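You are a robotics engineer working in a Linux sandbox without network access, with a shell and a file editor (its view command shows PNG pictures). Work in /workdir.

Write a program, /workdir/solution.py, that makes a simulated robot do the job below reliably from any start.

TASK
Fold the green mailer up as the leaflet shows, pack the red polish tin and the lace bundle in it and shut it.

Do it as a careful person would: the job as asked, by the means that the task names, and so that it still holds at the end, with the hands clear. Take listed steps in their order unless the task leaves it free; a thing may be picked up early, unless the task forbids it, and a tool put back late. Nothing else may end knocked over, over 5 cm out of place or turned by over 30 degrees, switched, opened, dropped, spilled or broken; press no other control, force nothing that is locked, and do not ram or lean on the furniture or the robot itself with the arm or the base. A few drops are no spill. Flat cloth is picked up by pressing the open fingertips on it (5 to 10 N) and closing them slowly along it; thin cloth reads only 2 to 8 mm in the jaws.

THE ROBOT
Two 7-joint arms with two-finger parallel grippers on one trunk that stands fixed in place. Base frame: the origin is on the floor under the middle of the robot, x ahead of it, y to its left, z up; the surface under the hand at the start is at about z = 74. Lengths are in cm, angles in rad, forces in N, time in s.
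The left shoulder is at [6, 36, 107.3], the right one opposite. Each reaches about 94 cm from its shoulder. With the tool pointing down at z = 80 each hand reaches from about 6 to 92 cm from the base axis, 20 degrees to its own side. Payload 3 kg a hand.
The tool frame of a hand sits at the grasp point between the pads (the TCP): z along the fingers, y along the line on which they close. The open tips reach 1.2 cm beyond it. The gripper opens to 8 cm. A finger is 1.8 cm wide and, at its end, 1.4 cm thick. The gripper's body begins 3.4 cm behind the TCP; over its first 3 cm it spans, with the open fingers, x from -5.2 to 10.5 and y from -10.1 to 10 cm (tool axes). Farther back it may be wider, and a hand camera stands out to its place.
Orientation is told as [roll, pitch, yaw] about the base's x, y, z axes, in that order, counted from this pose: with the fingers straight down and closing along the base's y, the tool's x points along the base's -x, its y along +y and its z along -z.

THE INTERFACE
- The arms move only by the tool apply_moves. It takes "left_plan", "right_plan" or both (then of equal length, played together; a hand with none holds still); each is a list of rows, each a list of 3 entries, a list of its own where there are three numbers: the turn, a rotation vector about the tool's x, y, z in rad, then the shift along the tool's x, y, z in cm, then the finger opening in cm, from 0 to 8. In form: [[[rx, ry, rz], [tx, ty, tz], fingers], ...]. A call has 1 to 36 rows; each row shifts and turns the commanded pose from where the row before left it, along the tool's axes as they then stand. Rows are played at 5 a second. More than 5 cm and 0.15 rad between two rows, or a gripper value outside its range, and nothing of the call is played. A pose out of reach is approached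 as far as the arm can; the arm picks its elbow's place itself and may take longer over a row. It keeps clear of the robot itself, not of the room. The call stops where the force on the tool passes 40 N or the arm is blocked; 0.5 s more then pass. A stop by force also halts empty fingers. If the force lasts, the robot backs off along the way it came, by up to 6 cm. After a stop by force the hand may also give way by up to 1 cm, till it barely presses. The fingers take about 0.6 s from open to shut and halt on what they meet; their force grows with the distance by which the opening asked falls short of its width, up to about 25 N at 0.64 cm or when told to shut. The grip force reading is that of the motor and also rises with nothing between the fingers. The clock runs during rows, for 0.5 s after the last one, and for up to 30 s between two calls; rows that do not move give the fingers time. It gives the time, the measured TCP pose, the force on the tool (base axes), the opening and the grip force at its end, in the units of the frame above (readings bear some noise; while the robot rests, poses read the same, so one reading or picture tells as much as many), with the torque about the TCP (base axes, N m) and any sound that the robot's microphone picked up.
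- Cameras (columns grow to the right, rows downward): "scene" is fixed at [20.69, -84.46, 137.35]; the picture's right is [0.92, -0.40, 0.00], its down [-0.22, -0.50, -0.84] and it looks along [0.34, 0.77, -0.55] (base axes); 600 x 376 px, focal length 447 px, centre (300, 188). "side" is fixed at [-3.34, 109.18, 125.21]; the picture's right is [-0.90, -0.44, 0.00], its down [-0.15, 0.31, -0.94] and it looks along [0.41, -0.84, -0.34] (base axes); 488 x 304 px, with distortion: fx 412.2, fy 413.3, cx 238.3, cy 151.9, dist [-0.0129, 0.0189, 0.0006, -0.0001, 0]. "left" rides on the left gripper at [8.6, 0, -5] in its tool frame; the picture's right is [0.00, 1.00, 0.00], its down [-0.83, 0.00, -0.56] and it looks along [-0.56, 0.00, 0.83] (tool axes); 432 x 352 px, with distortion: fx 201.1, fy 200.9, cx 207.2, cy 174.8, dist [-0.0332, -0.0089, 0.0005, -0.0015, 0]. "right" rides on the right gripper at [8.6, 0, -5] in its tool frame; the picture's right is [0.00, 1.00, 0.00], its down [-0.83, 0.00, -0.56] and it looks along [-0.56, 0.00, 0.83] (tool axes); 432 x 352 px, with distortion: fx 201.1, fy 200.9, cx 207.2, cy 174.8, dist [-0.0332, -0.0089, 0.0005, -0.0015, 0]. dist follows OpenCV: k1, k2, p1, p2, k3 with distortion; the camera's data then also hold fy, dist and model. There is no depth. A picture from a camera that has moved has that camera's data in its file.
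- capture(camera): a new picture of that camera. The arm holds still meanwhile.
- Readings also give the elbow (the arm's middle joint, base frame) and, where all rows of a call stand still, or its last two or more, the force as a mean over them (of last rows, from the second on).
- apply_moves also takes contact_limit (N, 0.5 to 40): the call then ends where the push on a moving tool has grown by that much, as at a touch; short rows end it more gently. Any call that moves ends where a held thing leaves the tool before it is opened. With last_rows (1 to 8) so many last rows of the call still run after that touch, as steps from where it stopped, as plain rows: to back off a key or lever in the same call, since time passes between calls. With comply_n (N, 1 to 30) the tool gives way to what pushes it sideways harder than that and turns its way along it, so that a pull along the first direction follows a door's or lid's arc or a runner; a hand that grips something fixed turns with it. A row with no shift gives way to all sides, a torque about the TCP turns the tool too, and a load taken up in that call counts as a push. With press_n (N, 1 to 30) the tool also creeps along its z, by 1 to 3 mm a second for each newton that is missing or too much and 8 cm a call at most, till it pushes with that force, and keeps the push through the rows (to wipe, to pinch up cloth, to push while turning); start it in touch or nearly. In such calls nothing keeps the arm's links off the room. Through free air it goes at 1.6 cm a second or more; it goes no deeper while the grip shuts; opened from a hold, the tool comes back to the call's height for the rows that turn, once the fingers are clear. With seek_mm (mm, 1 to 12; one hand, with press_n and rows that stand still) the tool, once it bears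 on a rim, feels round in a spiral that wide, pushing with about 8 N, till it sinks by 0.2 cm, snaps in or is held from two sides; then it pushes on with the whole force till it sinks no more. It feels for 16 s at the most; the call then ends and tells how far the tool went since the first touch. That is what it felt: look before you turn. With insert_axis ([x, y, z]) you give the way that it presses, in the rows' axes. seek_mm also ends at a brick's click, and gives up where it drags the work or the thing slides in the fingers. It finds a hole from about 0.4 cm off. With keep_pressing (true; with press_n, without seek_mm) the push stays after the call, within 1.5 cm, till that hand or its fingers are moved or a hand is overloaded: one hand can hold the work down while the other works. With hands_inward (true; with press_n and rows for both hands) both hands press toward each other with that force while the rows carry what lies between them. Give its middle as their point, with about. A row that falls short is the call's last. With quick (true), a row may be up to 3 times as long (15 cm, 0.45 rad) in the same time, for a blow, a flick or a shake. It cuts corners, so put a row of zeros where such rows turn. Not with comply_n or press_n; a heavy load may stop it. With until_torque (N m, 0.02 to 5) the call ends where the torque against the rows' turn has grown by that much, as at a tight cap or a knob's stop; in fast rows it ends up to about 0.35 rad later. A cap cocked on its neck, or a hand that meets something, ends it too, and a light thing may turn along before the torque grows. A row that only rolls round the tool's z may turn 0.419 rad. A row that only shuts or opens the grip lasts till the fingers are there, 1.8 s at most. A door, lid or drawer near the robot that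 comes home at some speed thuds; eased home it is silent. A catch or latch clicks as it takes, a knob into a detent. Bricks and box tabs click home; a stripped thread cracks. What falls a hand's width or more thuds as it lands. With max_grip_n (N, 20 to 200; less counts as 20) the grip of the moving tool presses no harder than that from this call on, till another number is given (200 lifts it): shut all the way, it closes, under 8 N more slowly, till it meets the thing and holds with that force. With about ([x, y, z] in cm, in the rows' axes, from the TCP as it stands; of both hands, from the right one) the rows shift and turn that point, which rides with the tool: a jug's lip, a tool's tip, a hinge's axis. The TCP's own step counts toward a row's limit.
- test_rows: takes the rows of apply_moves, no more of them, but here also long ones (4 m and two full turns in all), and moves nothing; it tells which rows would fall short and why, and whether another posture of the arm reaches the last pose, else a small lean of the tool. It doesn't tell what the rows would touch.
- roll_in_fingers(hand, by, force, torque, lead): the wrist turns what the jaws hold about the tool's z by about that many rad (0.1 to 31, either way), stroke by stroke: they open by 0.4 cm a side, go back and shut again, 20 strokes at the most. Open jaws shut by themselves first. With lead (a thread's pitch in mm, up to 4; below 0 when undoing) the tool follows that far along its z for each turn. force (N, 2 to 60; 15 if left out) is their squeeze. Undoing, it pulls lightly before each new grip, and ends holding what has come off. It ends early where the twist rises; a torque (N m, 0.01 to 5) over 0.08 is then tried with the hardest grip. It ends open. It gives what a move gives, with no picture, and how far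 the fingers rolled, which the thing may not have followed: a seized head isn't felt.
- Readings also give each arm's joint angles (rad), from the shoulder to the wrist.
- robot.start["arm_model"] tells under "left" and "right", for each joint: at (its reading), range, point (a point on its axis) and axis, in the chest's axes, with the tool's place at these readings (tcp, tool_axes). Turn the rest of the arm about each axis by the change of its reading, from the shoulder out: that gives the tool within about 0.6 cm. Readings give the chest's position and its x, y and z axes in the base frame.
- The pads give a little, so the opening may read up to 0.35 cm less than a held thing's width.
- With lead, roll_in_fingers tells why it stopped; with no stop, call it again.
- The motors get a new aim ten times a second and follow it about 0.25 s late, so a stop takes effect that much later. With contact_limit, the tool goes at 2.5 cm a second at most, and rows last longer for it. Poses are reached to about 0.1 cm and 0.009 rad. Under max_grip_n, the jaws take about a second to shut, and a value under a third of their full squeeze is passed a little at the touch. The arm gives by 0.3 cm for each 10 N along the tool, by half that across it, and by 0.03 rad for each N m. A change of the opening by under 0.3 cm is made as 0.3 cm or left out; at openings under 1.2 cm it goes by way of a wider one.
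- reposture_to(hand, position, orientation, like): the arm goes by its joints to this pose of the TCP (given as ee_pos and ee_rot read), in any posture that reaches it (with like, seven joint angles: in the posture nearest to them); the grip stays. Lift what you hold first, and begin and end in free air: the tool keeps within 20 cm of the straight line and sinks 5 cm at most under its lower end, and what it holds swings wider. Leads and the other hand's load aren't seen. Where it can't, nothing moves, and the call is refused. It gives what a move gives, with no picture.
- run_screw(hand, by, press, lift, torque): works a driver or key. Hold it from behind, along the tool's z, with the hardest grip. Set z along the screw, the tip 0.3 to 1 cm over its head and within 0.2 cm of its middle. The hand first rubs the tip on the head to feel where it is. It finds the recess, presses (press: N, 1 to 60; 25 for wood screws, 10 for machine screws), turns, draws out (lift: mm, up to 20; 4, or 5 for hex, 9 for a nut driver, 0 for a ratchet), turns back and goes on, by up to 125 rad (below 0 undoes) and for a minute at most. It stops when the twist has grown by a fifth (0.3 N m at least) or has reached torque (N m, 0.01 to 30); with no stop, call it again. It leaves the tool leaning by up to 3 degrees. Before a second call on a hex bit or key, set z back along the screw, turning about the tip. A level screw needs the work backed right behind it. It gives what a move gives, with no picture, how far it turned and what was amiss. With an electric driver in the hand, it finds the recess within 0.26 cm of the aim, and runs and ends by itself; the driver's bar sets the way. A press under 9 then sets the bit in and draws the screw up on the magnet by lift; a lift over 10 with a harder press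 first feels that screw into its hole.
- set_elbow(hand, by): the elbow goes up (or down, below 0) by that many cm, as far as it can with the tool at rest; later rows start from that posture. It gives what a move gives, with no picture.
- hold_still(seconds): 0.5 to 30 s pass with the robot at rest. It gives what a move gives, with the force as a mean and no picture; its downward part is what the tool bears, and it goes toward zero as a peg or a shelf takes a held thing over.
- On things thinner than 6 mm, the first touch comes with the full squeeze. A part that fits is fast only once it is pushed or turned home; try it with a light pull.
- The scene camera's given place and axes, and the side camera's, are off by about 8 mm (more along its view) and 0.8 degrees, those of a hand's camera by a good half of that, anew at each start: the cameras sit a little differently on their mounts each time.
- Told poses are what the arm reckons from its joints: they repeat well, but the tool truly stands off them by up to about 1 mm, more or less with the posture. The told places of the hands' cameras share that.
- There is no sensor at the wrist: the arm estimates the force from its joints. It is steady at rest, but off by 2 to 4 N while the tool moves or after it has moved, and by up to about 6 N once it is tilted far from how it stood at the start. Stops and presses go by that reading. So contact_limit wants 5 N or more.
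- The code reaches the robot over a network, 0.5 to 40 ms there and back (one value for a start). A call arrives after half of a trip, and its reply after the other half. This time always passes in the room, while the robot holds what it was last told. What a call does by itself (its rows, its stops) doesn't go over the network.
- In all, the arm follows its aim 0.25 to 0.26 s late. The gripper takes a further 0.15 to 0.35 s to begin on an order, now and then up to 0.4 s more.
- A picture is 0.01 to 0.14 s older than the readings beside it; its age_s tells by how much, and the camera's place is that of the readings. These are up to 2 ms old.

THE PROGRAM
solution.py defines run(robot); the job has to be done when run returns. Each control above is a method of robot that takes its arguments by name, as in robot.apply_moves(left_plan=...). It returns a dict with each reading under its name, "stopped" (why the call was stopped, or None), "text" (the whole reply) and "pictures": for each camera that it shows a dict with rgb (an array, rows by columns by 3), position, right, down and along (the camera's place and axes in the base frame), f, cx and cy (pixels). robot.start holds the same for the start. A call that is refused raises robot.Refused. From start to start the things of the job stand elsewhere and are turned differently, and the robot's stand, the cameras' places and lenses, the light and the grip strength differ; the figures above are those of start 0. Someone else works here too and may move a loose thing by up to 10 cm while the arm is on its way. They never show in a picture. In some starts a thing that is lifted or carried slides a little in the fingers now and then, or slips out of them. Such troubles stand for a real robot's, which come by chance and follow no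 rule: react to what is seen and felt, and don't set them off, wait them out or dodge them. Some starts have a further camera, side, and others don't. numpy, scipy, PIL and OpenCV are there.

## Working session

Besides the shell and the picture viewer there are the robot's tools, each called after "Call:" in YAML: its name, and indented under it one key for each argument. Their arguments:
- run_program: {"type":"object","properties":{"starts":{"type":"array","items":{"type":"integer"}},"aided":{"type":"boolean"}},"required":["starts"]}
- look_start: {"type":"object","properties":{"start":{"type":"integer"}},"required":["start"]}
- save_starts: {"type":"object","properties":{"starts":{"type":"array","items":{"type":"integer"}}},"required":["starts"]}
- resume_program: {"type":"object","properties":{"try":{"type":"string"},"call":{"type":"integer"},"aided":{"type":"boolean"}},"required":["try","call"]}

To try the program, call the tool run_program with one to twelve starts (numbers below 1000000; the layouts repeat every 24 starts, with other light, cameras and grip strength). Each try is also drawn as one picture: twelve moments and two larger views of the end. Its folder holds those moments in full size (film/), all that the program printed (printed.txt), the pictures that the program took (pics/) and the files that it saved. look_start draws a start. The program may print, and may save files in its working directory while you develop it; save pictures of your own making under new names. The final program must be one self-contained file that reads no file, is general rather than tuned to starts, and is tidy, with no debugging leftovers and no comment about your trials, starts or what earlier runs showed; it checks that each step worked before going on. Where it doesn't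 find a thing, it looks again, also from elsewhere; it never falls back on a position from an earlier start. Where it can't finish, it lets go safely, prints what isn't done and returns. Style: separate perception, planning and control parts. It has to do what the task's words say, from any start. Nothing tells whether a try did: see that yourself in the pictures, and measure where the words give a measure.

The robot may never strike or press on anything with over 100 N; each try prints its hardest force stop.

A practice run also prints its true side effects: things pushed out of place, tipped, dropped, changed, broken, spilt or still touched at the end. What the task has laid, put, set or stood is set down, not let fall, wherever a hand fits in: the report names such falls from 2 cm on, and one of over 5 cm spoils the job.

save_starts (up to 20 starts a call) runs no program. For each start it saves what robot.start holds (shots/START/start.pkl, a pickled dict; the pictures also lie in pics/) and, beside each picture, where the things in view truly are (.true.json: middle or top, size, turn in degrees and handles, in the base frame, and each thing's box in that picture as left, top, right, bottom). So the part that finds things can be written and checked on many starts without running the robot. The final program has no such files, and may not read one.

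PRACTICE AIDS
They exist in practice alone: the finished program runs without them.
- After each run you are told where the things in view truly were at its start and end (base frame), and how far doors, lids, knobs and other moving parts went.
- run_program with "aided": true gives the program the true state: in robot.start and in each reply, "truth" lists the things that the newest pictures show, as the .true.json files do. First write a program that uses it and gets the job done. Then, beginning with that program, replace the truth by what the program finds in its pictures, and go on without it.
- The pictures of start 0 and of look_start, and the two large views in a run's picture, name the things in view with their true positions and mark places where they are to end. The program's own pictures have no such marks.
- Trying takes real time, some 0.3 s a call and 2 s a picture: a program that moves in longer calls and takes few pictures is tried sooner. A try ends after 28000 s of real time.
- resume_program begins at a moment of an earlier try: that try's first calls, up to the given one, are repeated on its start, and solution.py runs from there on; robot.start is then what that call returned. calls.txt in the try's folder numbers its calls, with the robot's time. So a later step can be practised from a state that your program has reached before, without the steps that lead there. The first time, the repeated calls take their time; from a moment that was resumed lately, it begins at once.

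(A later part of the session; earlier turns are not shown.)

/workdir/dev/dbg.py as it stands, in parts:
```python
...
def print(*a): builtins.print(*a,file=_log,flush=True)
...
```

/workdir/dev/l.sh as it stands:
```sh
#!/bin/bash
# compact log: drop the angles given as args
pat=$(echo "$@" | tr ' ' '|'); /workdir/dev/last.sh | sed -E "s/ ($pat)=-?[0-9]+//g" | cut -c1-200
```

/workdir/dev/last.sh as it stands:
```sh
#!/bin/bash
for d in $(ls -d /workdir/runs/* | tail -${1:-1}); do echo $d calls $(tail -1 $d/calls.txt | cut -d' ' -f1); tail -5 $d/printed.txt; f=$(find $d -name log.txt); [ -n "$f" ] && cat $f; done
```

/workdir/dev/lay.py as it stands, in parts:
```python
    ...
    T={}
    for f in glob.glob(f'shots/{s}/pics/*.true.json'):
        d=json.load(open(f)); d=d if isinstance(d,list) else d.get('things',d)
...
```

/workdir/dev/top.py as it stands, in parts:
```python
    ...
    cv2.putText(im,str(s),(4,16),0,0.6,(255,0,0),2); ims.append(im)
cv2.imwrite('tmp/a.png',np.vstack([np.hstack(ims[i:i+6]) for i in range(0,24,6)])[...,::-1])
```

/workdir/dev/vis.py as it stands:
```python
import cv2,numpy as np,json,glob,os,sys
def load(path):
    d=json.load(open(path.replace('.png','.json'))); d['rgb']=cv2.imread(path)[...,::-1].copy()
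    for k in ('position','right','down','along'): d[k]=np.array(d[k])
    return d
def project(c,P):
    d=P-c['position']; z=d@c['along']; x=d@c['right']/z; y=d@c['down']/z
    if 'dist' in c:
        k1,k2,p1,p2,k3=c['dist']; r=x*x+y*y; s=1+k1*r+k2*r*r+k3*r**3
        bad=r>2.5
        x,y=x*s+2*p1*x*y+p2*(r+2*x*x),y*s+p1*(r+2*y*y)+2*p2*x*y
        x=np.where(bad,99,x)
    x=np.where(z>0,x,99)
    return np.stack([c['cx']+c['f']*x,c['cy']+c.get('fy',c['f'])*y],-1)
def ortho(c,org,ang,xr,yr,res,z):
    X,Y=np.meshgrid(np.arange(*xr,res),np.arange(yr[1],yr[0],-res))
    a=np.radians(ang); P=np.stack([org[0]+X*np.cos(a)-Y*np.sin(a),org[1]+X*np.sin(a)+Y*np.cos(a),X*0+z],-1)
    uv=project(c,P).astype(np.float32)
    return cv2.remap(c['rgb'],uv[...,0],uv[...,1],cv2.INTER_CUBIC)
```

```bash
cd /workdir; dev/l.sh liw low lwt rfe row rwt riw lfe lbe rbe fw | grep -v '^    grip'
```

```text
/workdir/runs/077_start13 calls 726
pack | | 51.9 9.9 z74.1 yaw0 tilt0 | L[ 1  1 -1]/2.99 R[ 0  0 -2]/2.95 t467
{'name': 'lace bundle', 'centre': [46.5, -24.9, 74.8], 'size': [10.2, 2.4, 1.7], 'yaw': -71.0, 'tilt': 0, 'foot_top_z': [74.0, 75.7]}
   fly right 0.70 0.47 [-1.53  1.16  2.08  2.32 -0.93  1.63 -0.99]
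above | | 51.9 9.9 z74.1 yaw0 tilt0 | L[1 1 0]/2.99 R[ 1  0 -1]/4.97 t475
{'name': 'lace bundle', 'centre': [46.5, -24.9, 74.8], 'size': [10.2, 2.4, 1.7], 'yaw': -71.0, 'tilt': 0, 'foot_top_z': [74.0, 75.7]}
above | bw=89 | 51.9 9.9 z74.1 yaw0 tilt0 | L[0 1 0]/2.99 R[1 0 0]/4.97 t476
{'name': 'lace bundle', 'centre': [47.0, -30.7, 74.8], 'size': [10.2, 2.4, 1.7], 'yaw': -71.0, 'tilt': 0, 'foot_top_z': [74.0, 75.7]}
astride | | 51.9 9.9 z74.1 yaw0 tilt0 | L[-1  1  2]/2.99 R[ 0 -1  1]/4.97 t478
{'name': 'lace bundle', 'centre': [47.0, -31.5, 74.8], 'size': [10.2, 2.4, 1.7], 'yaw': -72.0, 'tilt': 0, 'foot_top_z': [74.0, 75.7]}
gripped | | 51.9 9.9 z74.1 yaw0 tilt0 | L[-1  1  1]/2.99 R[ 0 -1  1]/2.30 t479
over | bw=89 | 51.9 9.9 z74.1 yaw0 tilt0 | L[ 0  2 -1]/2.99 R[ 1 -1  1]/2.30 t485
down | bw=89 | 51.9 9.9 z74.1 yaw0 tilt0 | L[-1  2  0]/2.99 R[-2  0 -1]/2.30 t488
[ 0.08 -3.34  2.5 ]
put | bw=89 | 51.9 9.9 z74.1 yaw0 tilt0 | L[0 2 0]/2.99 R[0 0 1]/3.10 t491
[ 0.08 -3.34  1.1 ] -152.0
{'name': 'red polish tin', 'centre': [58.0, 37.8, 75.0], 'size': [5.4, 5.4, 2.0], 'yaw': -47.0, 'tilt': 0, 'foot_top_z': [74.0, 76.0]}
above | bw=89 | 51.9 9.9 z74.1 yaw0 tilt0 | L[1 2 2]/7.99 R[-1  0  0]/3.10 t500
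{'name': 'red polish tin', 'centre': [58.0, 37.8, 75.0], 'size': [5.4, 5.4, 2.0], 'yaw': -47.0, 'tilt': 0, 'foot_top_z': [74.0, 76.0]}
above | bw=89 | 51.9 9.9 z74.1 yaw0 tilt0 | L[0 1 1]/7.99 R[-1  0  1]/3.10 t501
{'name': 'red polish tin', 'centre': [58.0, 37.8, 75.0], 'size': [5.4, 5.4, 2.0], 'yaw': -47.0, 'tilt': 0, 'foot_top_z': [74.0, 76.0]}
gripped | bw=89 | 51.9 9.9 z74.1 yaw0 tilt0 | L[-1  1  0]/5.26 R[-1  0  1]/3.10 t505
down | bw=89 | 51.9 9.9 z74.1 yaw0 tilt0 | L[ 1 -1  1]/5.26 R[0 1 1]/3.10 t512
[-1.16  3.25  2.4 ]
put | bw=89 | 51.9 9.9 z74.1 yaw0 tilt0 | L[ 0 -1  0]/5.98 R[0 1 0]/3.10 t515
[-1.26  3.25  1.3 ]
take | | 51.9 9.9 z74.1 yaw0 tilt0 | L[0 0 0]/2.95 R[-1 -1  0]/3.10 t522
   fly right 0.44 0.39 [-1.62  1.43  2.15  2.6  -1.37  1.52  1.06]
side held | bw=89 | 51.9 9.9 z74.2 yaw0 tilt0 | L[ 1 -2  0]/2.95 R[ 0 -1 -2]/0.97 t530
flap | bw=89 | 51.9 9.9 z74.2 yaw0 tilt0 | L[ 1 -2  0]/2.95 R[ 0 -1 -2]/0.97 t530
   fly left 0.79 -0.04 [-1.28  0.05  0.7   2.25  0.96  1.8   0.71]
astride | bw=89 | 51.9 9.9 z74.2 yaw0 tilt0 | L[1 0 0]/3.96 R[ 1  0 -1]/0.97 t538
pinched | bw=90 | 51.9 9.9 z74.2 yaw0 tilt0 | L[1 0 0]/0.29 R[ 0 -1 -1]/0.97 t541
32 | bw=90 lid=3 tf=27 | 52.0 9.9 z74.2 yaw-1 tilt0 | L[ 1 -1  3]/0.29 R[ 1  1 -1]/0.97 t542
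64 | bw=89 lid=2 tf=61 | 52.0 9.8 z74.2 yaw-1 tilt0 | L[ 1 -3  3]/0.29 R[1 0 1]/0.97 t544
88 | bw=89 lid=2 tf=86 | 52.1 9.8 z74.2 yaw-1 tilt0 | L[-1  0  2]/0.29 R[ 2 -1  0]/0.97 t545
108 | lid=2 tf=105 | 52.0 9.8 z74.2 yaw-1 tilt0 | L[-1 -1  1]/0.29 R[ 0 -2  0]/0.97 t546
free | bw=90 tf=50 | 52.0 9.9 z74.2 yaw-1 tilt0 | L[ 2  0 -1]/4.00 R[ 0 -1 -1]/0.97 t551
wing | bw=90 tf=50 | 52.0 9.9 z74.2 yaw-1 tilt0 | L[ 2  0 -1]/4.00 R[ 0 -1 -1]/0.97 t551
push | bw=91 lid=5 llw=40 tf=50 | 51.9 9.9 z74.3 yaw0 tilt1 | L[-1  3  0]/0.00 R[ 0 -2 -1]/0.97 t559
push | bw=90 llw=81 tf=50 | 52.1 9.8 z74.2 yaw-1 tilt0 | L[-3  1 -2]/0.00 R[ 0  0 -1]/0.97 t560
wide | bw=90 llw=84 tf=50 | 52.0 9.8 z74.3 yaw-1 tilt1 | L[-1  1  0]/3.78 R[-2 -2  1]/0.97 t564
sq | bw=90 lid=2 llw=97 tf=50 | 52.0 9.9 z74.3 yaw-1 tilt1 | L[-1  1  0]/3.17 R[-1 -1 -1]/0.97 t565
sq | bw=90 lid=2 llw=112 tf=50 | 52.0 9.9 z74.3 yaw-1 tilt1 | L[-2  2 -1]/3.17 R[ 0 -1 -1]/0.97 t566
sq | bw=90 lid=2 llw=129 tf=50 | 52.0 9.8 z74.3 yaw-1 tilt1 | L[-1  3  0]/2.59 R[ 0 -2 -2]/0.97 t567
sq | bw=90 llw=144 tf=50 | 52.1 9.8 z74.3 yaw-1 tilt1 | L[-2  2  0]/2.12 R[-1 -1 -1]/0.97 t568
sq | bw=90 llw=160 tf=50 | 52.0 9.9 z74.2 yaw-1 tilt0 | L[-2  1 -2]/1.40 R[-1 -1 -1]/0.97 t570
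sq | bw=90 llw=172 tf=50 | 52.0 9.8 z74.2 yaw-1 tilt0 | L[-2  1 -1]/0.79 R[-1 -2 -2]/0.97 t571
sq | bw=90 llw=172 tf=50 | 52.0 9.8 z74.2 yaw-1 tilt0 | L[-2  1 -1]/0.68 R[ 0 -2 -1]/0.97 t572
free | bw=90 llw=96 tf=50 | 52.0 9.9 z74.2 yaw0 tilt0 | L[-1  0  0]/3.74 R[ 1  1 -1]/0.97 t575
take | llw=96 tf=50 | 52.0 9.9 z74.1 yaw0 tilt0 | L[-1 -1  0]/3.74 R[ 0  0 -1]/2.95 t583
   fly left 0.51 0.02 [-1.97  1.46  2.08  2.64 -1.36  1.38  0.73]
side held | bw=90 llw=96 tf=50 | 52.0 9.8 z74.2 yaw0 tilt0 | L[-1 -1  0]/0.97 R[-1  0 -2]/2.95 t597
wing | bw=90 llw=96 tf=50 | 52.0 9.8 z74.2 yaw0 tilt0 | L[-1 -1  0]/0.97 R[-1  0 -2]/2.95 t597
   fly right 0.71 0.13 [-0.41  0.2   0.2   1.96  0.72  2.07  0.64]
push | bw=91 lid=5 llw=96 rlw=39 tf=50 | 52.0 9.9 z74.3 yaw0 tilt1 | L[-2  2 -1]/0.97 R[-1 -4  1]/0.00 t609
push | bw=90 llw=96 rlw=80 tf=50 | 52.2 9.9 z74.2 yaw1 tilt0 | L[ 0  1 -1]/0.97 R[-2 -2  1]/0.00 t610
wide | bw=90 lid=2 llw=96 rlw=82 tf=50 | 52.1 9.9 z74.3 yaw0 tilt1 | L[-1  2  0]/0.97 R[ 1 -3  0]/3.74 t614
sq | bw=90 lid=3 llw=96 rlw=95 tf=50 | 52.1 9.9 z74.3 yaw0 tilt1 | L[-3  1 -1]/0.97 R[ 0 -3  1]/3.17 t615
sq | bw=90 lid=2 llw=96 rlw=112 tf=50 | 52.1 9.9 z74.3 yaw0 tilt1 | L[-3  1 -1]/0.97 R[ 0 -3  0]/3.17 t616
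sq | bw=90 llw=96 rlw=125 tf=50 | 52.1 9.9 z74.3 yaw1 tilt1 | L[-1  0 -1]/0.97 R[ 0 -2  1]/2.84 t618
sq | bw=90 llw=96 rlw=142 tf=50 | 52.1 9.9 z74.3 yaw1 tilt1 | L[-1  2  0]/0.97 R[-1 -3  1]/2.12 t619
sq | bw=90 llw=96 rlw=159 tf=50 | 52.1 9.9 z74.3 yaw0 tilt1 | L[-2  1  0]/0.97 R[-1 -2  1]/1.37 t620
sq | bw=90 llw=96 rlw=171 tf=50 | 52.1 9.9 z74.2 yaw0 tilt0 | L[-3  2  1]/0.97 R[ 0 -2  0]/0.79 t621
sq | bw=90 llw=96 rlw=172 tf=50 | 52.1 9.9 z74.2 yaw0 tilt0 | L[0 0 0]/0.97 R[-2 -2  0]/0.72 t623
free | bw=90 llw=96 rlw=95 tf=50 | 52.0 9.8 z74.2 yaw0 tilt0 | L[-1  1  0]/0.97 R[-2 -1  1]/3.78 t626
shut | llw=95 rlw=95 tf=50 | 52.0 9.8 z74.1 yaw0 tilt0 | L[-1  0  0]/2.95 R[-2  0  1]/3.78 t635
0 | bw=90 llw=95 rlw=95 tf=50 | 52.0 9.8 z74.1 yaw0 tilt0 | L[ 2 -1 -1]/4.75 R[-1 -1  1]/3.78 t641
1 | bw=90 llw=95 rlw=95 tf=55 | 52.0 9.8 z74.1 yaw0 tilt0 | L[ 1  0 -1]/5.08 R[ 0 -2  1]/3.78 t642
2 | bw=91 lid=8 llw=95 rlw=95 tf=69 | 52.0 9.8 z74.1 yaw0 tilt0 | L[ 1 -1  1]/5.47 R[-1 -1  1]/3.78 t644
3 | bw=91 lid=15 llw=95 rlw=95 tf=82 | 52.0 9.8 z74.1 yaw0 tilt0 | L[1 2 2]/5.98 R[ 0 -1  2]/3.78 t646
4 | bw=91 lid=21 llw=95 rlw=95 tf=95 | 52.0 9.8 z74.1 yaw0 tilt0 | L[ 1 -1  3]/6.73 R[ 0 -1  1]/3.78 t648
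5 | bw=91 lid=34 llw=95 rlw=95 tf=100 | 52.0 9.8 z74.1 yaw0 tilt0 | L[0 1 4]/7.06 R[-1 -1  1]/3.78 t650
6 | bw=91 lid=45 llw=95 rlw=95 tf=106 | 52.0 9.8 z74.1 yaw0 tilt0 | L[1 0 4]/6.73 R[ 0 -1  1]/3.78 t651
7 | bw=91 lid=54 llw=95 rlw=95 tf=106 | 52.1 9.8 z74.1 yaw0 tilt0 | L[-1 -1  3]/6.52 R[ 0 -1  2]/3.78 t652
8 | bw=91 lid=59 llw=95 rlw=95 tf=104 | 52.3 9.8 z74.1 yaw0 tilt0 | L[1 0 5]/6.59 R[ 0 -1  2]/3.78 t653
9 | bw=91 lid=59 llw=95 rlw=95 tf=104 | 52.3 9.8 z74.1 yaw0 tilt0 | L[ 5 -1 14]/6.70 R[ 0 -1  2]/3.78 t654
released | bw=91 lid=70 llw=95 rlw=95 tf=74 | 52.1 9.8 z74.1 yaw0 tilt0 | L[0 1 1]/7.99 R[-1 -1  1]/3.78 t656
down | bw=91 lid=75 llw=95 rlw=95 tf=61 | 52.1 9.8 z74.1 yaw0 tilt0 | L[1 0 2]/7.99 R[-1  0  1]/3.78 t656
down | bw=91 lid=80 llw=95 rlw=95 tf=60 | 52.0 9.8 z74.1 yaw0 tilt0 | L[ 1 -1  2]/7.99 R[-1  0  2]/3.78 t657
down | bw=91 lid=84 llw=95 rlw=95 tf=57 | 52.0 9.8 z74.1 yaw0 tilt0 | L[0 0 3]/7.99 R[0 0 2]/3.78 t658
down | bw=91 lid=86 llw=95 rlw=95 tf=52 | 52.0 9.8 z74.1 yaw0 tilt0 | L[-2  1  7]/7.96 R[-1  0  2]/3.78 t659
0 | bw=91 lid=86 llw=95 rlw=95 tf=50 | 52.0 9.8 z74.1 yaw0 tilt0 | L[-1 -2 10]/7.99 R[ 0 -1  2]/3.78 t660
1 | bw=91 lid=86 llw=95 rlw=95 tf=48 | 52.0 9.8 z74.1 yaw0 tilt0 | L[-1 -3 13]/7.99 R[ 0 -1  2]/3.78 t660
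2 | bw=91 lid=86 llw=95 rlw=95 tf=48 | 52.0 9.8 z74.1 yaw0 tilt0 | L[ 1 -4 14]/7.99 R[ 0 -1  2]/3.78 t661
eased | bw=91 lid=83 llw=95 rlw=95 tf=48 | 52.0 9.9 z74.1 yaw0 tilt0 | L[ 0 -2  0]/7.99 R[ 0 -1  2]/3.78 t663
up | bw=91 lid=51 llw=95 rlw=95 tf=51 | 51.8 9.9 z74.1 yaw0 tilt0 | L[ 1  0 -4]/7.99 R[0 0 2]/3.78 t666
later | bw=91 lid=51 llw=95 rlw=95 tf=51 | 51.8 9.9 z74.1 yaw0 tilt0 | L[ 1  0 -4]/7.99 R[0 0 2]/3.78 t666
```

```bash
cd /workdir; for r in 047 049 053 055 056 057 058 059 067 074; do echo "== $r"; sed -n '/^@guarded/,$p' runs/${r}*/solution.py; done; sed -n '/^def shut/,/^def pack/p' runs/074*/solution.py | head -12
```

```text
== 047
@guarded
def run(robot):
    H,D=resumed(robot); make_handle(H,D,-1,Frame((45,10,74),25),x=0); back_stroke(H,D,-1); front_wall(H,D,-1); back_press(H,D,-1)
    take_front(H,D,1); M=drag(H,D,RIGHT,Frame((47,10,74),0)); F=front_hold(M,1); H.move(RIGHT,[F(t) for t in (68,76,84,90)]); D.look('front up')
== 049
@guarded
def run(robot):
    H,D=resumed(robot); make_handle(H,D,-1,Frame((45,10,74),25),x=0); back_stroke(H,D,-1); front_wall(H,D,-1); back_press(H,D,-1)
    take_front(H,D,1); M=drag(H,D,RIGHT,Frame((47,10,74),0)); F=front_hold(M,1); H.move(RIGHT,[F(t) for t in (68,76,84,90)]); D.look('front up'); ears(H,D,1); print(H.state.keys())
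== 053
@guarded
def run(robot):
    H,D=resumed(robot,left=0,right=0); M=D.look('s',('scene','left')); C=Side(M,1); me=LEFT; cams=('scene',me)
    print(M.local(H.aim[me].p))
    p=C.near(-1.15,2.6,1.5); H.move(me,[H.aim[me].opened(1.5)]*5); D.look('loose',cams); H.move(me,p,.2); H.tare(me); D.look('up',cams)
    for z in (2.4,2.2,2,1.8,1.6,1.4,1.2,1,.8,.6):
        why=H.play({me:[C.near(-1.15,z,1.5)]},.1); snd(H,me); D.look(z,cams)
        if why or H.force(me)[2]>31: print(why); break
    H.move(me,[H.aim[me].opened(0)]*5); snd(H,me); D.look('clamp',cams); print(H.state['text'])
== 055
@guarded
def run(robot):
    H,D=resumed(robot,left=0,right=0); M=D.look('s',('scene','left')); C=Side(M,1,-2.5); me=LEFT; ot=RIGHT; cams=('scene',me,ot)
    N=lambda z,g=1.4: C.near(-.35-g/2,z,g).pitched(8)
    H.move(me,[H.aim[me].opened(1.6)]*5); H.move(me,[N(2.9,1.6),N(2.9,1.6)],.4); D.look('moved',cams); H.tare(me)
    F=front_hold(M,1); H.move(ot,[F(90,4)]*4+[F(90,4).backed(6)]); D.look('front free',cams)
    rot=down(-90); L=lambda x,z: M.pose((x,-4,z),rot,8,pad(rot,8,0))
    H.fly(ot,[L(12,21)],100); H.move(ot,L(12,21)); H.tare(ot)
    for x in (8,6,5,4,3): H.move(ot,L(x,21),.7); D.look(x,cams[:1])
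    H.move(ot,[L(9,21),L(9,25)]); D.look('lid free',cams)
    H.fly(ot,[F(90,5)],100); H.move(ot,[F(84,5).backed(5),F(84,5)],2); H.move(ot,[F(84,1.5)]*3+[F(84)]*4+[F(88),F(91)]); D.look('front held',cams); snd(H,ot)
    H.move(me,[N(2.9)]*5); 
    for z in (2.5,2.3,2.1,1.9,1.7,1.5,1.3,1.1):
        why=H.play({me:[N(z)]},.1); snd(H,me); D.look(z,cams[:2])
        if why or H.force(me)[2]>28: print(why); break
    H.move(me,[H.aim[me].opened(0)]*5); snd(H,me); D.look('clamp',cams)
    H.move(me,[H.aim[me].raised(1)]+[H.aim[me].raised(1).opened(3)]*5); snd(H,me); D.look('open',cams)
== 056
@guarded
def run(robot):
    H,D=resumed(robot,left=0,right=0); M=D.look('s',('scene','left')); me=LEFT; ot=RIGHT; cams=('scene',me,ot); H.tare(me)
    for z in range(14):
        why=H.play({me:[H.aim[me].raised(-.15)]},.1); snd(H,me); D.look(z,cams[:2])
        if why or H.force(me)[2]>33: print(why); break
    H.move(me,[H.aim[me].opened(3)]*5+[H.aim[me].raised(1.5).opened(3)]*5); snd(H,me); D.look('open',cams)
== 057
@guarded
def run(robot):
    H,D=resumed(robot,left=0,right=0); M=D.look('s',('scene','left')); me=LEFT; ot=RIGHT; cams=('scene',me,ot); H.tare(me)
    H.move(me,[H.aim[me]]*6); snd(H,me); D.look('shut',cams[:2])
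    for z in range(18):
        why=H.play({me:[H.aim[me].raised(-.15)]},.1); snd(H,me); D.look(z,cams[:2])
        if why or H.force(me)[2]>33: print(why); break
    H.move(me,[H.aim[me].opened(3)]*5+[H.aim[me].raised(1.5).opened(3)]*5); snd(H,me); D.look('open',cams)
== 058
@guarded
def run(robot):
    H,D=resumed(robot,left=0.92,right=0); M=D.look('s',('scene','left')); me=LEFT; ot=RIGHT; cams=('scene',me,ot); H.tare(me)
    H.move(me,[H.aim[me]]*6); snd(H,me); D.look('shut',cams[:2])
    for z in range(18):
        why=H.play({me:[H.aim[me].raised(-.2)]},.1); snd(H,me); D.look(z,cams[:2])
        if why or H.force(me)[2]>30 or D.a['lwt']>86: print(why); break
    H.move(me,[H.aim[me].raised(.8)],.2); D.look('eased',cams[:2])
    H.move(me,[H.aim[me].opened(3)]*5+[H.aim[me].raised(6).opened(3)]); snd(H,me); D.look('open',cams)
    H.move(ot,[H.aim[ot].opened(3)]*5+[H.aim[ot].raised(6).opened(3)]); D.look('free',cams)
    H.rise(me,100); H.rise(ot,100); D.look('up',cams)
== 059
@guarded
def run(robot):
    H,D=resumed(robot); M=D.look('s',('scene','left')); me=LEFT; cams=('scene',me); C=Side(M,1,-2)
    N=lambda z,g=3: C.near(-.35-g/2,z,g)
    H.move(me,N(2.6),2); H.tare(me)
    for z in range(10):
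        why=H.play({me:[H.aim[me].raised(-.25)]},.1); snd(H,me); D.look(z,cams)
        if why or H.force(me)[2]>30: print(why); break
    H.move(me,[H.aim[me].raised(6)],1); D.look('eased',cams); H.park(RIGHT)
    take_front(H,D,-1,90); drag(H,D,LEFT,Frame((52,10,74),0))
    ears(H,D,-1)
== 067
@guarded
def run(robot):
    H,D=resumed(robot,left=0,right=1.9)
    M=D.look('start'); C=Side(M,-1,-1); lock2(H,D,-1,C)
== 074
@guarded
def run(robot):
    H,D=resumed(robot)
    shut(H,D)
def shut(H,D,me=LEFT):
    M=D.look('shut'); cam=1 if me==LEFT else -1; P,f=corner(M,0,cam); cams=('scene',me)
    A=[f(*w) for w in ((0,48,4,-.3,1),(0,56,4,0,1),(8,70,4.1,1.3,.7),(16,82,4.2,3,.4),(26,91,4.2,4.8,.2),(38,99,4.2,6,0),(48,105,4.2,6),(56,110,4.2,6),(62,109,4.2,6),(68,104,3.6,6))]
    B=[P.at(skin(5,68),0,g) for g in (7.5,8,8)]+[P.at(skin(r,L),0,8) for r,L in ((6,70),(7,73),(8,77),(9,82),(9.5,87),(9.5,89))]
    H.fly(me,[A[0].backed(4)]+A+B); H.move(me,A[0].backed(4)); H.tare(me)
    for i,p in enumerate(A): H.move(me,[p]*2,.6); snd(H,me); D.look(i,cams if i in(1,4,7) else ('scene',))
    H.move(me,B[:5],.5); D.look('released')
    for p in B[5:]: H.move(me,p,.3); snd(H,me); D.look('down')
    bear(H,me,B[-1],20,D); H.move(me,H.aim[me].raised(1),.2); D.look('eased'); H.move(me,H.aim[me].raised(12),1); D.look('up',cams); H.robot.hold_still(seconds=10); D.look('later')
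@guarded
def run(robot):
    H,D=resumed(robot)
```

```bash
cd /workdir; for r in 049 057 067; do echo "== $r"; sed -E 's/ (tilt0|z74.1)//g' runs/${r}*/log.txt | grep -v '^    grip' | cut -c1-150 | head -60; done
```

```text
== 049
start |  | 51.3 9.3 yaw7 | L[0 0 0]/7.99 R[0 0 0]/7.99 t0
   fly left 0.41 0.12 [-1.92  1.22  2.    2.38 -0.81  1.43 -0.92]
   fly right 0.37 0.20 [-1.55  1.18  2.08  2.33 -0.9   1.59  0.78]
down |  | 51.3 9.6 yaw7 | L[-1  3 14]/5.62 R[0 2 3]/7.99 t31
pad 22.54484782722771 edge 22.55517809753756
pushed |  | 51.3 9.6 yaw7 | L[-1  3 19]/5.62 R[-3 -7  6]/7.99 t33
up3 | riw=7 row=7 rwt=7 | 51.3 9.6 yaw7 | L[-1  4 19]/5.62 R[-1 -3  0]/7.99 t36
up | riw=12 row=17 rwt=12 | 51.3 9.6 yaw7 | L[-2  4 19]/5.62 R[ 0 -1  1]/7.99 t38
gripped | riw=30 row=5 rwt=18 | 51.3 9.3 yaw7 | L[-1  0 16]/5.58 R[-2  7  0]/0.29 t41
dragged | riw=29 row=5 rwt=20 | 45.4 9.8 z74.2 yaw24 | L[-2  1 -1]/5.62 R[-1  2  0]/0.29 t46
tilted | riw=28 row=6 rwt=20 | 45.4 9.6 z75.1 yaw25 tilt5 | L[0 1 1]/7.99 R[ 1  2 -2]/0.29 t50
propped | bw=3 lid=3 riw=29 row=5 rwt=20 | 45.2 9.7 z74.2 yaw25 | L[ 0  0 -1]/7.99 R[-1  0  0]/0.29 t53
held | bw=3 lid=3 riw=41 rwt=12 | 45.2 9.7 z74.2 yaw25 | L[ 1  0 -1]/7.99 R[-5 -2 13]/0.29 t57
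stroke | bw=80 lid=10 riw=44 rwt=9 tf=4 | 45.0 9.7 z74.2 yaw26 | L[ 1 -1 -2]/7.99 R[ 0  1 11]/0.29 t63
free | bw=33 riw=33 row=5 rwt=17 | 45.2 9.7 z74.2 yaw25 | L[ 0  1 -1]/7.99 R[ 0  1 -1]/0.29 t69
   fly left 0.33 -0.33 [-1.86  1.65  2.1   2.78 -1.79  1.66 -0.29]
tilted | bw=36 riw=33 row=5 rwt=18 | 46.4 10.2 z77.5 yaw25 tilt36 | L[ 0 -1  0]/5.00 R[ 1  2 -2]/0.29 t80
[-5.73  0.05  8.7 ] [-6.92  5.5   9.32]
caught | bw=36 fw=12 riw=33 row=5 rwt=18 | 46.4 10.2 z77.5 yaw25 tilt36 | L[-1 -3  2]/0.29 R[ 0  1 -1]/0.29 t86
freed | bw=36 fw=12 riw=23 row=3 rwt=11 | 46.4 10.2 z77.5 yaw25 tilt36 | L[-2 -2  3]/0.29 R[ 0  1 -1]/4.97 t89
[-3.31  0.02  6.8 ]
lowered | bw=32 fw=56 riw=23 row=2 rwt=11 | 45.4 9.7 z74.2 yaw25 | L[-1 -2  3]/0.29 R[ 1  1 -2]/4.97 t92
[-5.41  0.01  0.2 ]
115 | bw=32 fw=114 riw=23 row=2 | 45.2 9.7 yaw25 | L[ 0 -2  8]/0.29 R[ 0  1 -1]/4.97 t95
[-5.64  0.01  0.1 ]
front done | bw=32 fw=57 riw=23 row=2 rwt=11 | 45.2 9.8 z74.2 yaw25 | L[-2 -2  1]/4.00 R[ 1  1 -2]/4.97 t100
press | bw=32 fw=57 riw=23 row=2 rwt=11 | 45.2 9.8 z74.2 yaw25 | L[-2 -2  1]/4.00 R[ 1  1 -2]/4.97 t100
   fly right 0.62 0.35 [-1.61  1.15  2.02  2.3  -0.72  1.51 -1.22]
held | bw=32 fw=57 | 45.2 9.8 z74.2 yaw25 | L[ 0 -2  0]/4.00 R[-5 -1 15]/6.98 t114
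   fly left 0.40 0.45 [-1.77  0.64  1.8   2.08 -0.33  1.66 -0.87]
under | bw=32 fw=57 | 45.2 9.8 z74.2 yaw25 | L[2 0 2]/0.00 R[-5 -1 16]/6.98 t122
132 | bw=126 fw=57 lid=8 | 45.2 9.8 z74.2 yaw26 | L[ 1 -2  2]/0.00 R[-5 -1 15]/6.98 t131
slid | bw=132 fw=56 | 45.2 9.8 yaw26 | L[ 1 -1  4]/0.00 R[-5 -1 15]/6.98 t134
140 | bw=137 fw=56 lbe=-2 rbe=-2 | 45.2 9.8 yaw26 | L[5 0 4]/0.00 R[-4 -1 14]/6.98 t135
145 | bw=140 fw=56 lbe=-6 rbe=-6 | 45.2 9.8 yaw26 | L[6 0 9]/0.00 R[-5 -1 16]/6.98 t136
150 | bw=142 fw=56 lbe=-11 rbe=-11 | 45.2 9.8 yaw26 | L[ 8  2 11]/0.00 R[-4 -1 15]/6.98 t137
155 | bw=145 fw=56 lbe=-17 rbe=-17 | 45.2 9.7 yaw26 | L[ 8  1 15]/0.00 R[-4 -1 15]/6.98 t138
160 | bw=148 fw=56 lbe=-23 lid=4 rbe=-23 | 45.2 9.7 yaw26 | L[10  3 22]/0.00 R[-4  0 15]/6.98 t139
165 | bw=150 fw=56 lbe=-30 lid=2 rbe=-30 | 45.2 9.7 yaw26 | L[11  3 27]/0.00 R[-4 -1 15]/6.98 t140
170 | bw=152 fw=56 lbe=-38 lid=2 rbe=-38 | 45.2 9.7 yaw26 | L[10  5 32]/0.00 R[-4 -1 14]/6.98 t141
None
released | bw=88 fw=56 lbe=-20 rbe=-20 | 45.0 9.7 z74.2 yaw26 | L[1 1 0]/0.00 R[-4  0 15]/6.98 t148
back done | bw=87 fw=56 lbe=-20 rbe=-20 riw=8 rwt=6 | 45.1 9.5 yaw26 | L[ 1 -1  0]/0.00 R[ 0  0 -1]/6.98 t152
take | bw=87 fw=56 lbe=-20 rbe=-20 riw=8 rwt=6 | 45.1 9.5 yaw26 | L[ 1 -1  0]/0.00 R[ 0  0 -1]/6.98 t152
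   fly right 0.46 0.23 [-1.82  1.52  2.01  2.65 -1.19  1.11 -1.21]
front held | bw=87 fw=56 rbe=-20 riw=8 rwt=6 | 45.1 9.5 z74.2 yaw26 | L[ 0  0 -1]/0.00 R[ 1  0 -1]/0.29 t164
dragged | bw=86 fw=56 rbe=-20 riw=8 rwt=6 | 46.9 10.0 yaw0 | L[0 0 0]/0.00 R[1 1 3]/0.29 t167
front up | bw=85 fw=90 rbe=-20 riw=8 rwt=6 | 46.8 10.0 z74.2 yaw0 | L[1 0 1]/0.00 R[1 1 3]/0.29 t169
ears | bw=85 fw=90 rbe=-20 riw=8 rwt=6 | 46.8 10.0 yaw0 | L[1 0 1]/0.00 R[1 1 3]/0.29 t169
   fly left 0.61 0.18 [-0.71 -0.12  0.2   2.29  0.83  1.6   0.79]
astride | bw=76 fw=90 lbe=-18 rbe=-20 rwt=6 | 46.6 9.8 yaw0 | L[ 6 12 10]/7.99 R[-3 -6  4]/0.29 t178
,74),0)); F=front_hold(M,1); H.move(RIGHT,[F(t) for t in (68,76,84,90)]); D.look('front up'); ears(H,D,1); print(H.state.keys())
                                                                                                                                                  ~~~~
  File "solution.py", line 674, in ears
    H.move(me,P[2:],.8); D.look('ear1',cams)
    ~~~~~~^^^^^^^^^^^^^
  File "solution.py", line 285, in move
    raise Failure(f"the {hand} hand was stopped: {why}")
<run_path>.Failure: the left hand was stopped: stopped in row 9 (left hand): the force on the tool passed its limit at 41 N (the readings are from aft

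== 057
s | bw=89 fw=90 lfe=90 liw=113 low=90 lwt=56 rbe=-16 row=2 rwt=6 | 46.7 10.4 z74.2 yaw0 | L[ 1  1 -1]/1.66 R[ 0  1 -1]/0.29 t279
shut | bw=89 fw=90 lfe=90 liw=118 low=90 lwt=61 rbe=-16 row=2 rwt=6 | 46.7 10.2 z74.2 yaw0 | L[0 4 0]/0.90 R[-1 -4  0]/0.29 t281
0 | bw=89 fw=91 lfe=90 liw=118 low=90 lwt=61 rbe=-16 row=2 rwt=6 | 46.7 10.2 z74.2 yaw0 | L[1 5 3]/0.90 R[-1 -4 -1]/0.29 t282
1 | bw=89 fw=91 lfe=90 liw=118 low=90 lwt=61 rbe=-16 row=2 rwt=6 | 46.7 10.2 yaw0 | L[0 5 5]/0.90 R[-1 -3  0]/0.29 t283
2 | bw=89 fw=91 lfe=90 liw=118 low=90 lwt=61 rbe=-16 row=2 rwt=6 | 46.7 10.2 z74.2 yaw0 | L[ 0  7 11]/0.90 R[ 0 -3 -1]/0.29 t284
3 | bw=89 fw=91 lfe=90 liw=118 low=90 lwt=61 rbe=-16 row=2 rwt=6 | 46.7 10.2 yaw0 | L[-1  8 15]/0.90 R[ 0 -4 -1]/0.29 t285
4 | bw=89 fw=91 lfe=90 liw=118 low=90 lwt=61 rbe=-16 row=2 rwt=6 | 46.7 10.2 yaw0 | L[-1  9 19]/0.90 R[ 0 -4 -1]/0.29 t286
5 | bw=89 fw=91 lfe=90 liw=118 low=90 lwt=62 rbe=-16 row=2 rwt=6 | 46.7 10.2 yaw0 | L[-2 10 24]/0.90 R[ 0 -4 -1]/0.29 t287
6 | bw=89 fw=91 lfe=90 liw=118 low=90 lwt=62 rbe=-16 row=2 rwt=6 | 46.7 10.2 z74.2 yaw0 | L[-2 10 24]/0.90 R[-1 -4 -1]/0.29 t288
7 | bw=89 fw=91 lfe=90 liw=118 low=90 lwt=62 rbe=-16 row=2 rwt=6 | 46.7 10.2 yaw0 | L[-2 10 24]/0.90 R[ 0 -3 -1]/0.29 t288
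8 | bw=89 fw=91 lfe=90 liw=116 low=90 lwt=64 rbe=-16 row=2 rwt=6 | 46.7 10.2 z74.2 yaw0 | L[-2 11 27]/0.90 R[ 0 -4 -1]/0.29 t289
9 | bw=89 fw=91 lfe=90 liw=115 low=90 lwt=65 rbe=-16 row=2 rwt=6 | 46.7 10.2 z74.2 yaw0 | L[-2 11 30]/0.94 R[ 0 -4 -1]/0.29 t290
10 | bw=89 fw=91 lfe=90 liw=111 low=90 lwt=69 rbe=-16 row=2 rwt=6 | 46.7 10.2 z74.2 yaw0 | L[-2 12 34]/0.94 R[ 0 -4 -1]/0.29 t291
None
Traceback (most recent call last):
  File "solution.py", line 426, in run
    try: f(robot)
         ~^^^^^^^
  File "solution.py", line 706, in run
    H.move(me,[H.aim[me].opened(3)]*5+[H.aim[me].raised(1.5).opened(3)]*5); snd(H,me); D.look('open',cams)
    ~~~~~~^^^^^^^^^^^^^^^^^^^^^^^^^^^^^^^^^^^^^^^^^^^^^^^^^^^^^^^^^^^^^^^^
  File "solution.py", line 285, in move
    raise Failure(f"the {hand} hand was stopped: {why}")
<run_path>.Failure: the left hand was stopped: stopped in row 1 (left hand): the force on the tool passed its limit at 53 N (the readings are from aft

== 067
start | bw=88 fw=90 lbe=90 liw=91 low=90 lwt=88 rbe=90 rfe=90 riw=133 row=90 rwt=29 | 51.9 10.0 z74.2 yaw0 | L[ 1 -1  0]/0.29 R[-1  4 -1]/1.94 t422
shut | bw=89 fw=90 lbe=90 liw=91 low=90 lwt=88 rbe=90 rfe=90 riw=124 row=90 rwt=54 | 51.9 9.9 z74.2 yaw0 | L[1 0 1]/0.29 R[0 4 0]/0.94 t425
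light | bw=89 fw=90 lbe=90 liw=91 low=90 lwt=88 rbe=90 rfe=90 riw=123 row=90 rwt=52 | 51.9 9.9 z74.2 yaw0 | L[ 1 -2  0]/0.29 R[ 0  4 -1]/1.12 t426
0 | bw=89 fw=90 lbe=90 liw=91 low=90 lwt=88 rbe=90 rfe=90 riw=122 row=90 rwt=55 | 51.9 9.9 z74.2 yaw0 | L[ 1 -2  0]/0.29 R[-1  2  1]/1.04 t427
1 | bw=89 fw=90 lbe=90 liw=91 low=90 lwt=88 rbe=90 rfe=90 riw=122 row=90 rwt=56 | 51.9 9.9 yaw0 | L[ 1 -1 -1]/0.29 R[1 2 3]/1.01 t428
2 | bw=89 fw=90 lbe=90 liw=91 low=90 lwt=88 rbe=90 rfe=90 riw=120 row=90 rwt=59 | 51.9 10.0 yaw0 | L[1 3 0]/0.29 R[-1 -4  8]/0.97 t430
3 | bw=89 fw=90 lbe=90 liw=91 low=90 lwt=88 rbe=90 rfe=90 riw=119 row=90 rwt=59 | 51.9 10.0 z74.2 yaw0 | L[ 1  2 -1]/0.29 R[ 1 -3  9]/1.01 t431
4 | bw=89 fw=90 lbe=90 liw=91 low=90 lwt=88 rbe=90 rfe=90 riw=119 row=90 rwt=59 | 51.9 10.0 z74.2 yaw0 | L[1 2 0]/0.29 R[ 3 -3 14]/1.01 t432
5 | bw=89 fw=90 lbe=90 liw=91 low=90 lwt=88 rbe=90 rfe=90 riw=116 row=90 rwt=63 | 51.9 9.9 z74.2 yaw0 | L[1 2 0]/0.29 R[ 4 -1 17]/1.01 t433
6 | bw=89 fw=90 lbe=90 liw=91 low=90 lwt=88 rbe=90 rfe=90 riw=110 row=90 rwt=68 | 51.9 9.9 z74.2 yaw0 | L[1 2 0]/0.29 R[ 6 -1 19]/1.04 t434
7 | bw=89 fw=90 lbe=90 liw=91 low=90 lwt=88 rbe=90 rfe=90 riw=109 row=90 rwt=70 | 51.9 9.9 z74.2 yaw0 | L[1 2 0]/0.29 R[ 5 -2 24]/1.08 t435
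8 | bw=89 fw=90 lbe=90 liw=91 low=90 lwt=88 rbe=90 rfe=90 riw=109 row=90 rwt=70 | 51.9 9.9 z74.2 yaw0 | L[1 2 0]/0.29 R[ 3 -1 26]/1.04 t436
9 | bw=89 fw=90 lbe=90 liw=91 low=90 lwt=88 rbe=90 rfe=90 riw=109 row=90 rwt=70 | 51.9 9.9 z74.2 yaw0 | L[1 2 0]/0.29 R[ 2 -2 31]/1.04 t437
shut | bw=89 fw=90 lbe=90 liw=91 low=90 lwt=88 rbe=90 rfe=90 riw=117 row=90 rwt=62 | 51.9 10.0 z74.2 yaw0 | L[0 2 0]/0.29 R[ 0 -4  0]/0.90 t443
light | bw=89 fw=90 lbe=90 liw=91 low=90 lwt=88 rbe=90 rfe=90 riw=119 row=90 rwt=60 | 51.9 10.0 z74.2 yaw0 | L[-1  3  0]/0.29 R[ 1 -4  0]/0.94 t445
0 | bw=89 fw=90 lbe=90 liw=91 low=90 lwt=88 rbe=90 rfe=90 riw=119 row=90 rwt=60 | 51.9 10.0 z74.2 yaw0 | L[-1  3  0]/0.29 R[0 0 3]/0.94 t446
1 | bw=89 fw=90 lbe=90 liw=91 low=90 lwt=88 rbe=90 rfe=90 riw=119 row=90 rwt=60 | 51.9 10.0 z74.2 yaw0 | L[-1  2  0]/0.29 R[-2  1  2]/0.94 t447
2 | bw=89 fw=90 lbe=90 liw=91 low=90 lwt=88 rbe=90 rfe=90 riw=116 row=90 rwt=64 | 51.9 10.0 z74.2 yaw0 | L[0 2 0]/0.29 R[ 0 -1  5]/0.94 t448
3 | bw=89 fw=90 lbe=90 liw=91 low=90 lwt=88 rbe=90 rfe=90 riw=114 row=90 rwt=65 | 51.9 10.0 z74.2 yaw0 | L[-1  3  0]/0.29 R[ 1 -1  7]/0.94 t448
4 | bw=89 fw=90 lbe=90 liw=91 low=90 lwt=88 rbe=90 rfe=90 riw=108 row=90 rwt=72 | 51.9 10.0 z74.2 yaw0 | L[0 3 0]/0.29 R[ 1 -2 10]/1.01 t449
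5 | bw=89 fw=90 lbe=90 liw=91 low=90 lwt=88 rbe=90 rfe=90 riw=105 row=90 rwt=74 | 51.9 10.0 z74.2 yaw0 | L[0 3 0]/0.29 R[ 2 -2 12]/1.01 t450
6 | bw=89 fw=90 lbe=90 liw=91 low=90 lwt=88 rbe=90 rfe=90 riw=99 row=90 rwt=80 | 51.9 10.0 z74.2 yaw0 | L[-1  3  0]/0.29 R[ 3 -1 16]/1.01 t451
loose | bw=89 fw=90 lbe=90 liw=91 low=90 lwt=88 rbe=90 rfe=90 riw=100 row=90 rwt=79 | 51.9 10.0 z74.2 yaw0 | L[-1  2  0]/0.29 R[-2 -1  0]/2.95 t453
seated | bw=89 fw=90 lbe=90 liw=91 low=90 lwt=88 rbe=90 rfe=90 riw=90 row=90 rwt=90 | 51.9 10.0 z74.2 yaw0 | L[0 2 0]/0.29 R[ 0  2 25]/2.95 t456
eased | bw=89 fw=90 lbe=90 liw=91 low=90 lwt=88 rbe=90 rfe=90 riw=90 row=90 rwt=89 | 51.9 10.0 z74.2 yaw0 | L[-1  2  1]/0.29 R[-1  0 -1]/2.95 t458
```

```bash
cd /workdir; cat dev/top.py; cat dev/off.py; python3 - <<'E'
import sys; sys.path.insert(0,'dev')
from vis import *
import pickle
T=[]
for s in range(24):
    ims=[]
    c=load(f'shots/{s}/pics/000_scene.png'); im=ortho(c,(0,0),0,(10,115),(-75,75),.5,74)
    for n in ('right','left'):
        c=load(f'shots/{s}/pics/000_{n}.png'); o=ortho(c,(0,0),0,(10,115),(-75,75),.5,74)
        m=im.sum(2)==0; im[m]=o[m]
    im=np.ascontiguousarray(im[...,::-1])
    for x in (20,40,60,80): cv2.line(im,(int((x-10)*2),0),(int((x-10)*2),299),(255,255,0),1)
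    for y in (-40,0,40): cv2.line(im,(0,int((75-y)*2)),(209,int((75-y)*2)),(255,255,0),1)
    cv2.putText(im,str(s),(2,15),0,.6,(0,255,255),2); T.append(im)
cv2.imwrite('tmp/a.png',np.vstack([np.hstack(T[i:i+8]) for i in (0,8,16)]))
import json
S=set()
for s in range(24):
  for f in glob.glob(f'shots/{s}/pics/*.true.json'):
    for t in json.load(open(f))['things']:
        if 'size' in t and 'foot_top_z' in t: S.add((t['name'],tuple(t['size']),tuple(t['foot_top_z'])))
print(S)
E
```

```text
import sys; sys.path.insert(0,'dev')
from vis import *
ims=[]
for s in range(24):
    acc=None
    c=load(glob.glob(f'shots/{s}/pics/*scene.png')[0])
    im=ortho(c,(0,0),90,(-70,70),(-115,-5),0.5,74.)   # right = +y , up = -x
    im=np.ascontiguousarray(im[::-1,::-1])
    for x in (30,50,70,90): cv2.line(im,(0,int((115-x)*2)),(8,int((115-x)*2)),(255,255,0))
    cv2.circle(im,(int((70-15)*2),int((115-52)*2)),56,(255,0,255),1)
    cv2.putText(im,str(s),(4,16),0,0.6,(255,0,0),2); ims.append(im)
cv2.imwrite('tmp/a.png',np.vstack([np.hstack(ims[i:i+6]) for i in range(0,24,6)])[...,::-1])
import pickle,sys,glob
for _f in sorted(glob.glob('/workdir/src/*.py')): exec(open(_f).read())
np.set_printoptions(precision=2,suppress=True,linewidth=160)
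st=pickle.load(open('/workdir/shots/13/start.pkl','rb'))
K={h:Kinematics(st,h) for h in OTHER}
def score(h,path): s,q=K[h].posture_for(path); return round(float(s),2)
{('green mailer', (19.6, 11.3, 0.3), (74.0, 74.3)), ('leaflet', (42.0, 19.3, 26.5), (74.0, 100.5)), ('red polish tin', (5.4, 5.4, 2.0), (74.0, 76.0)), ('lace bundle', (10.2, 2.4, 1.7), (74.0, 75.7))}
```

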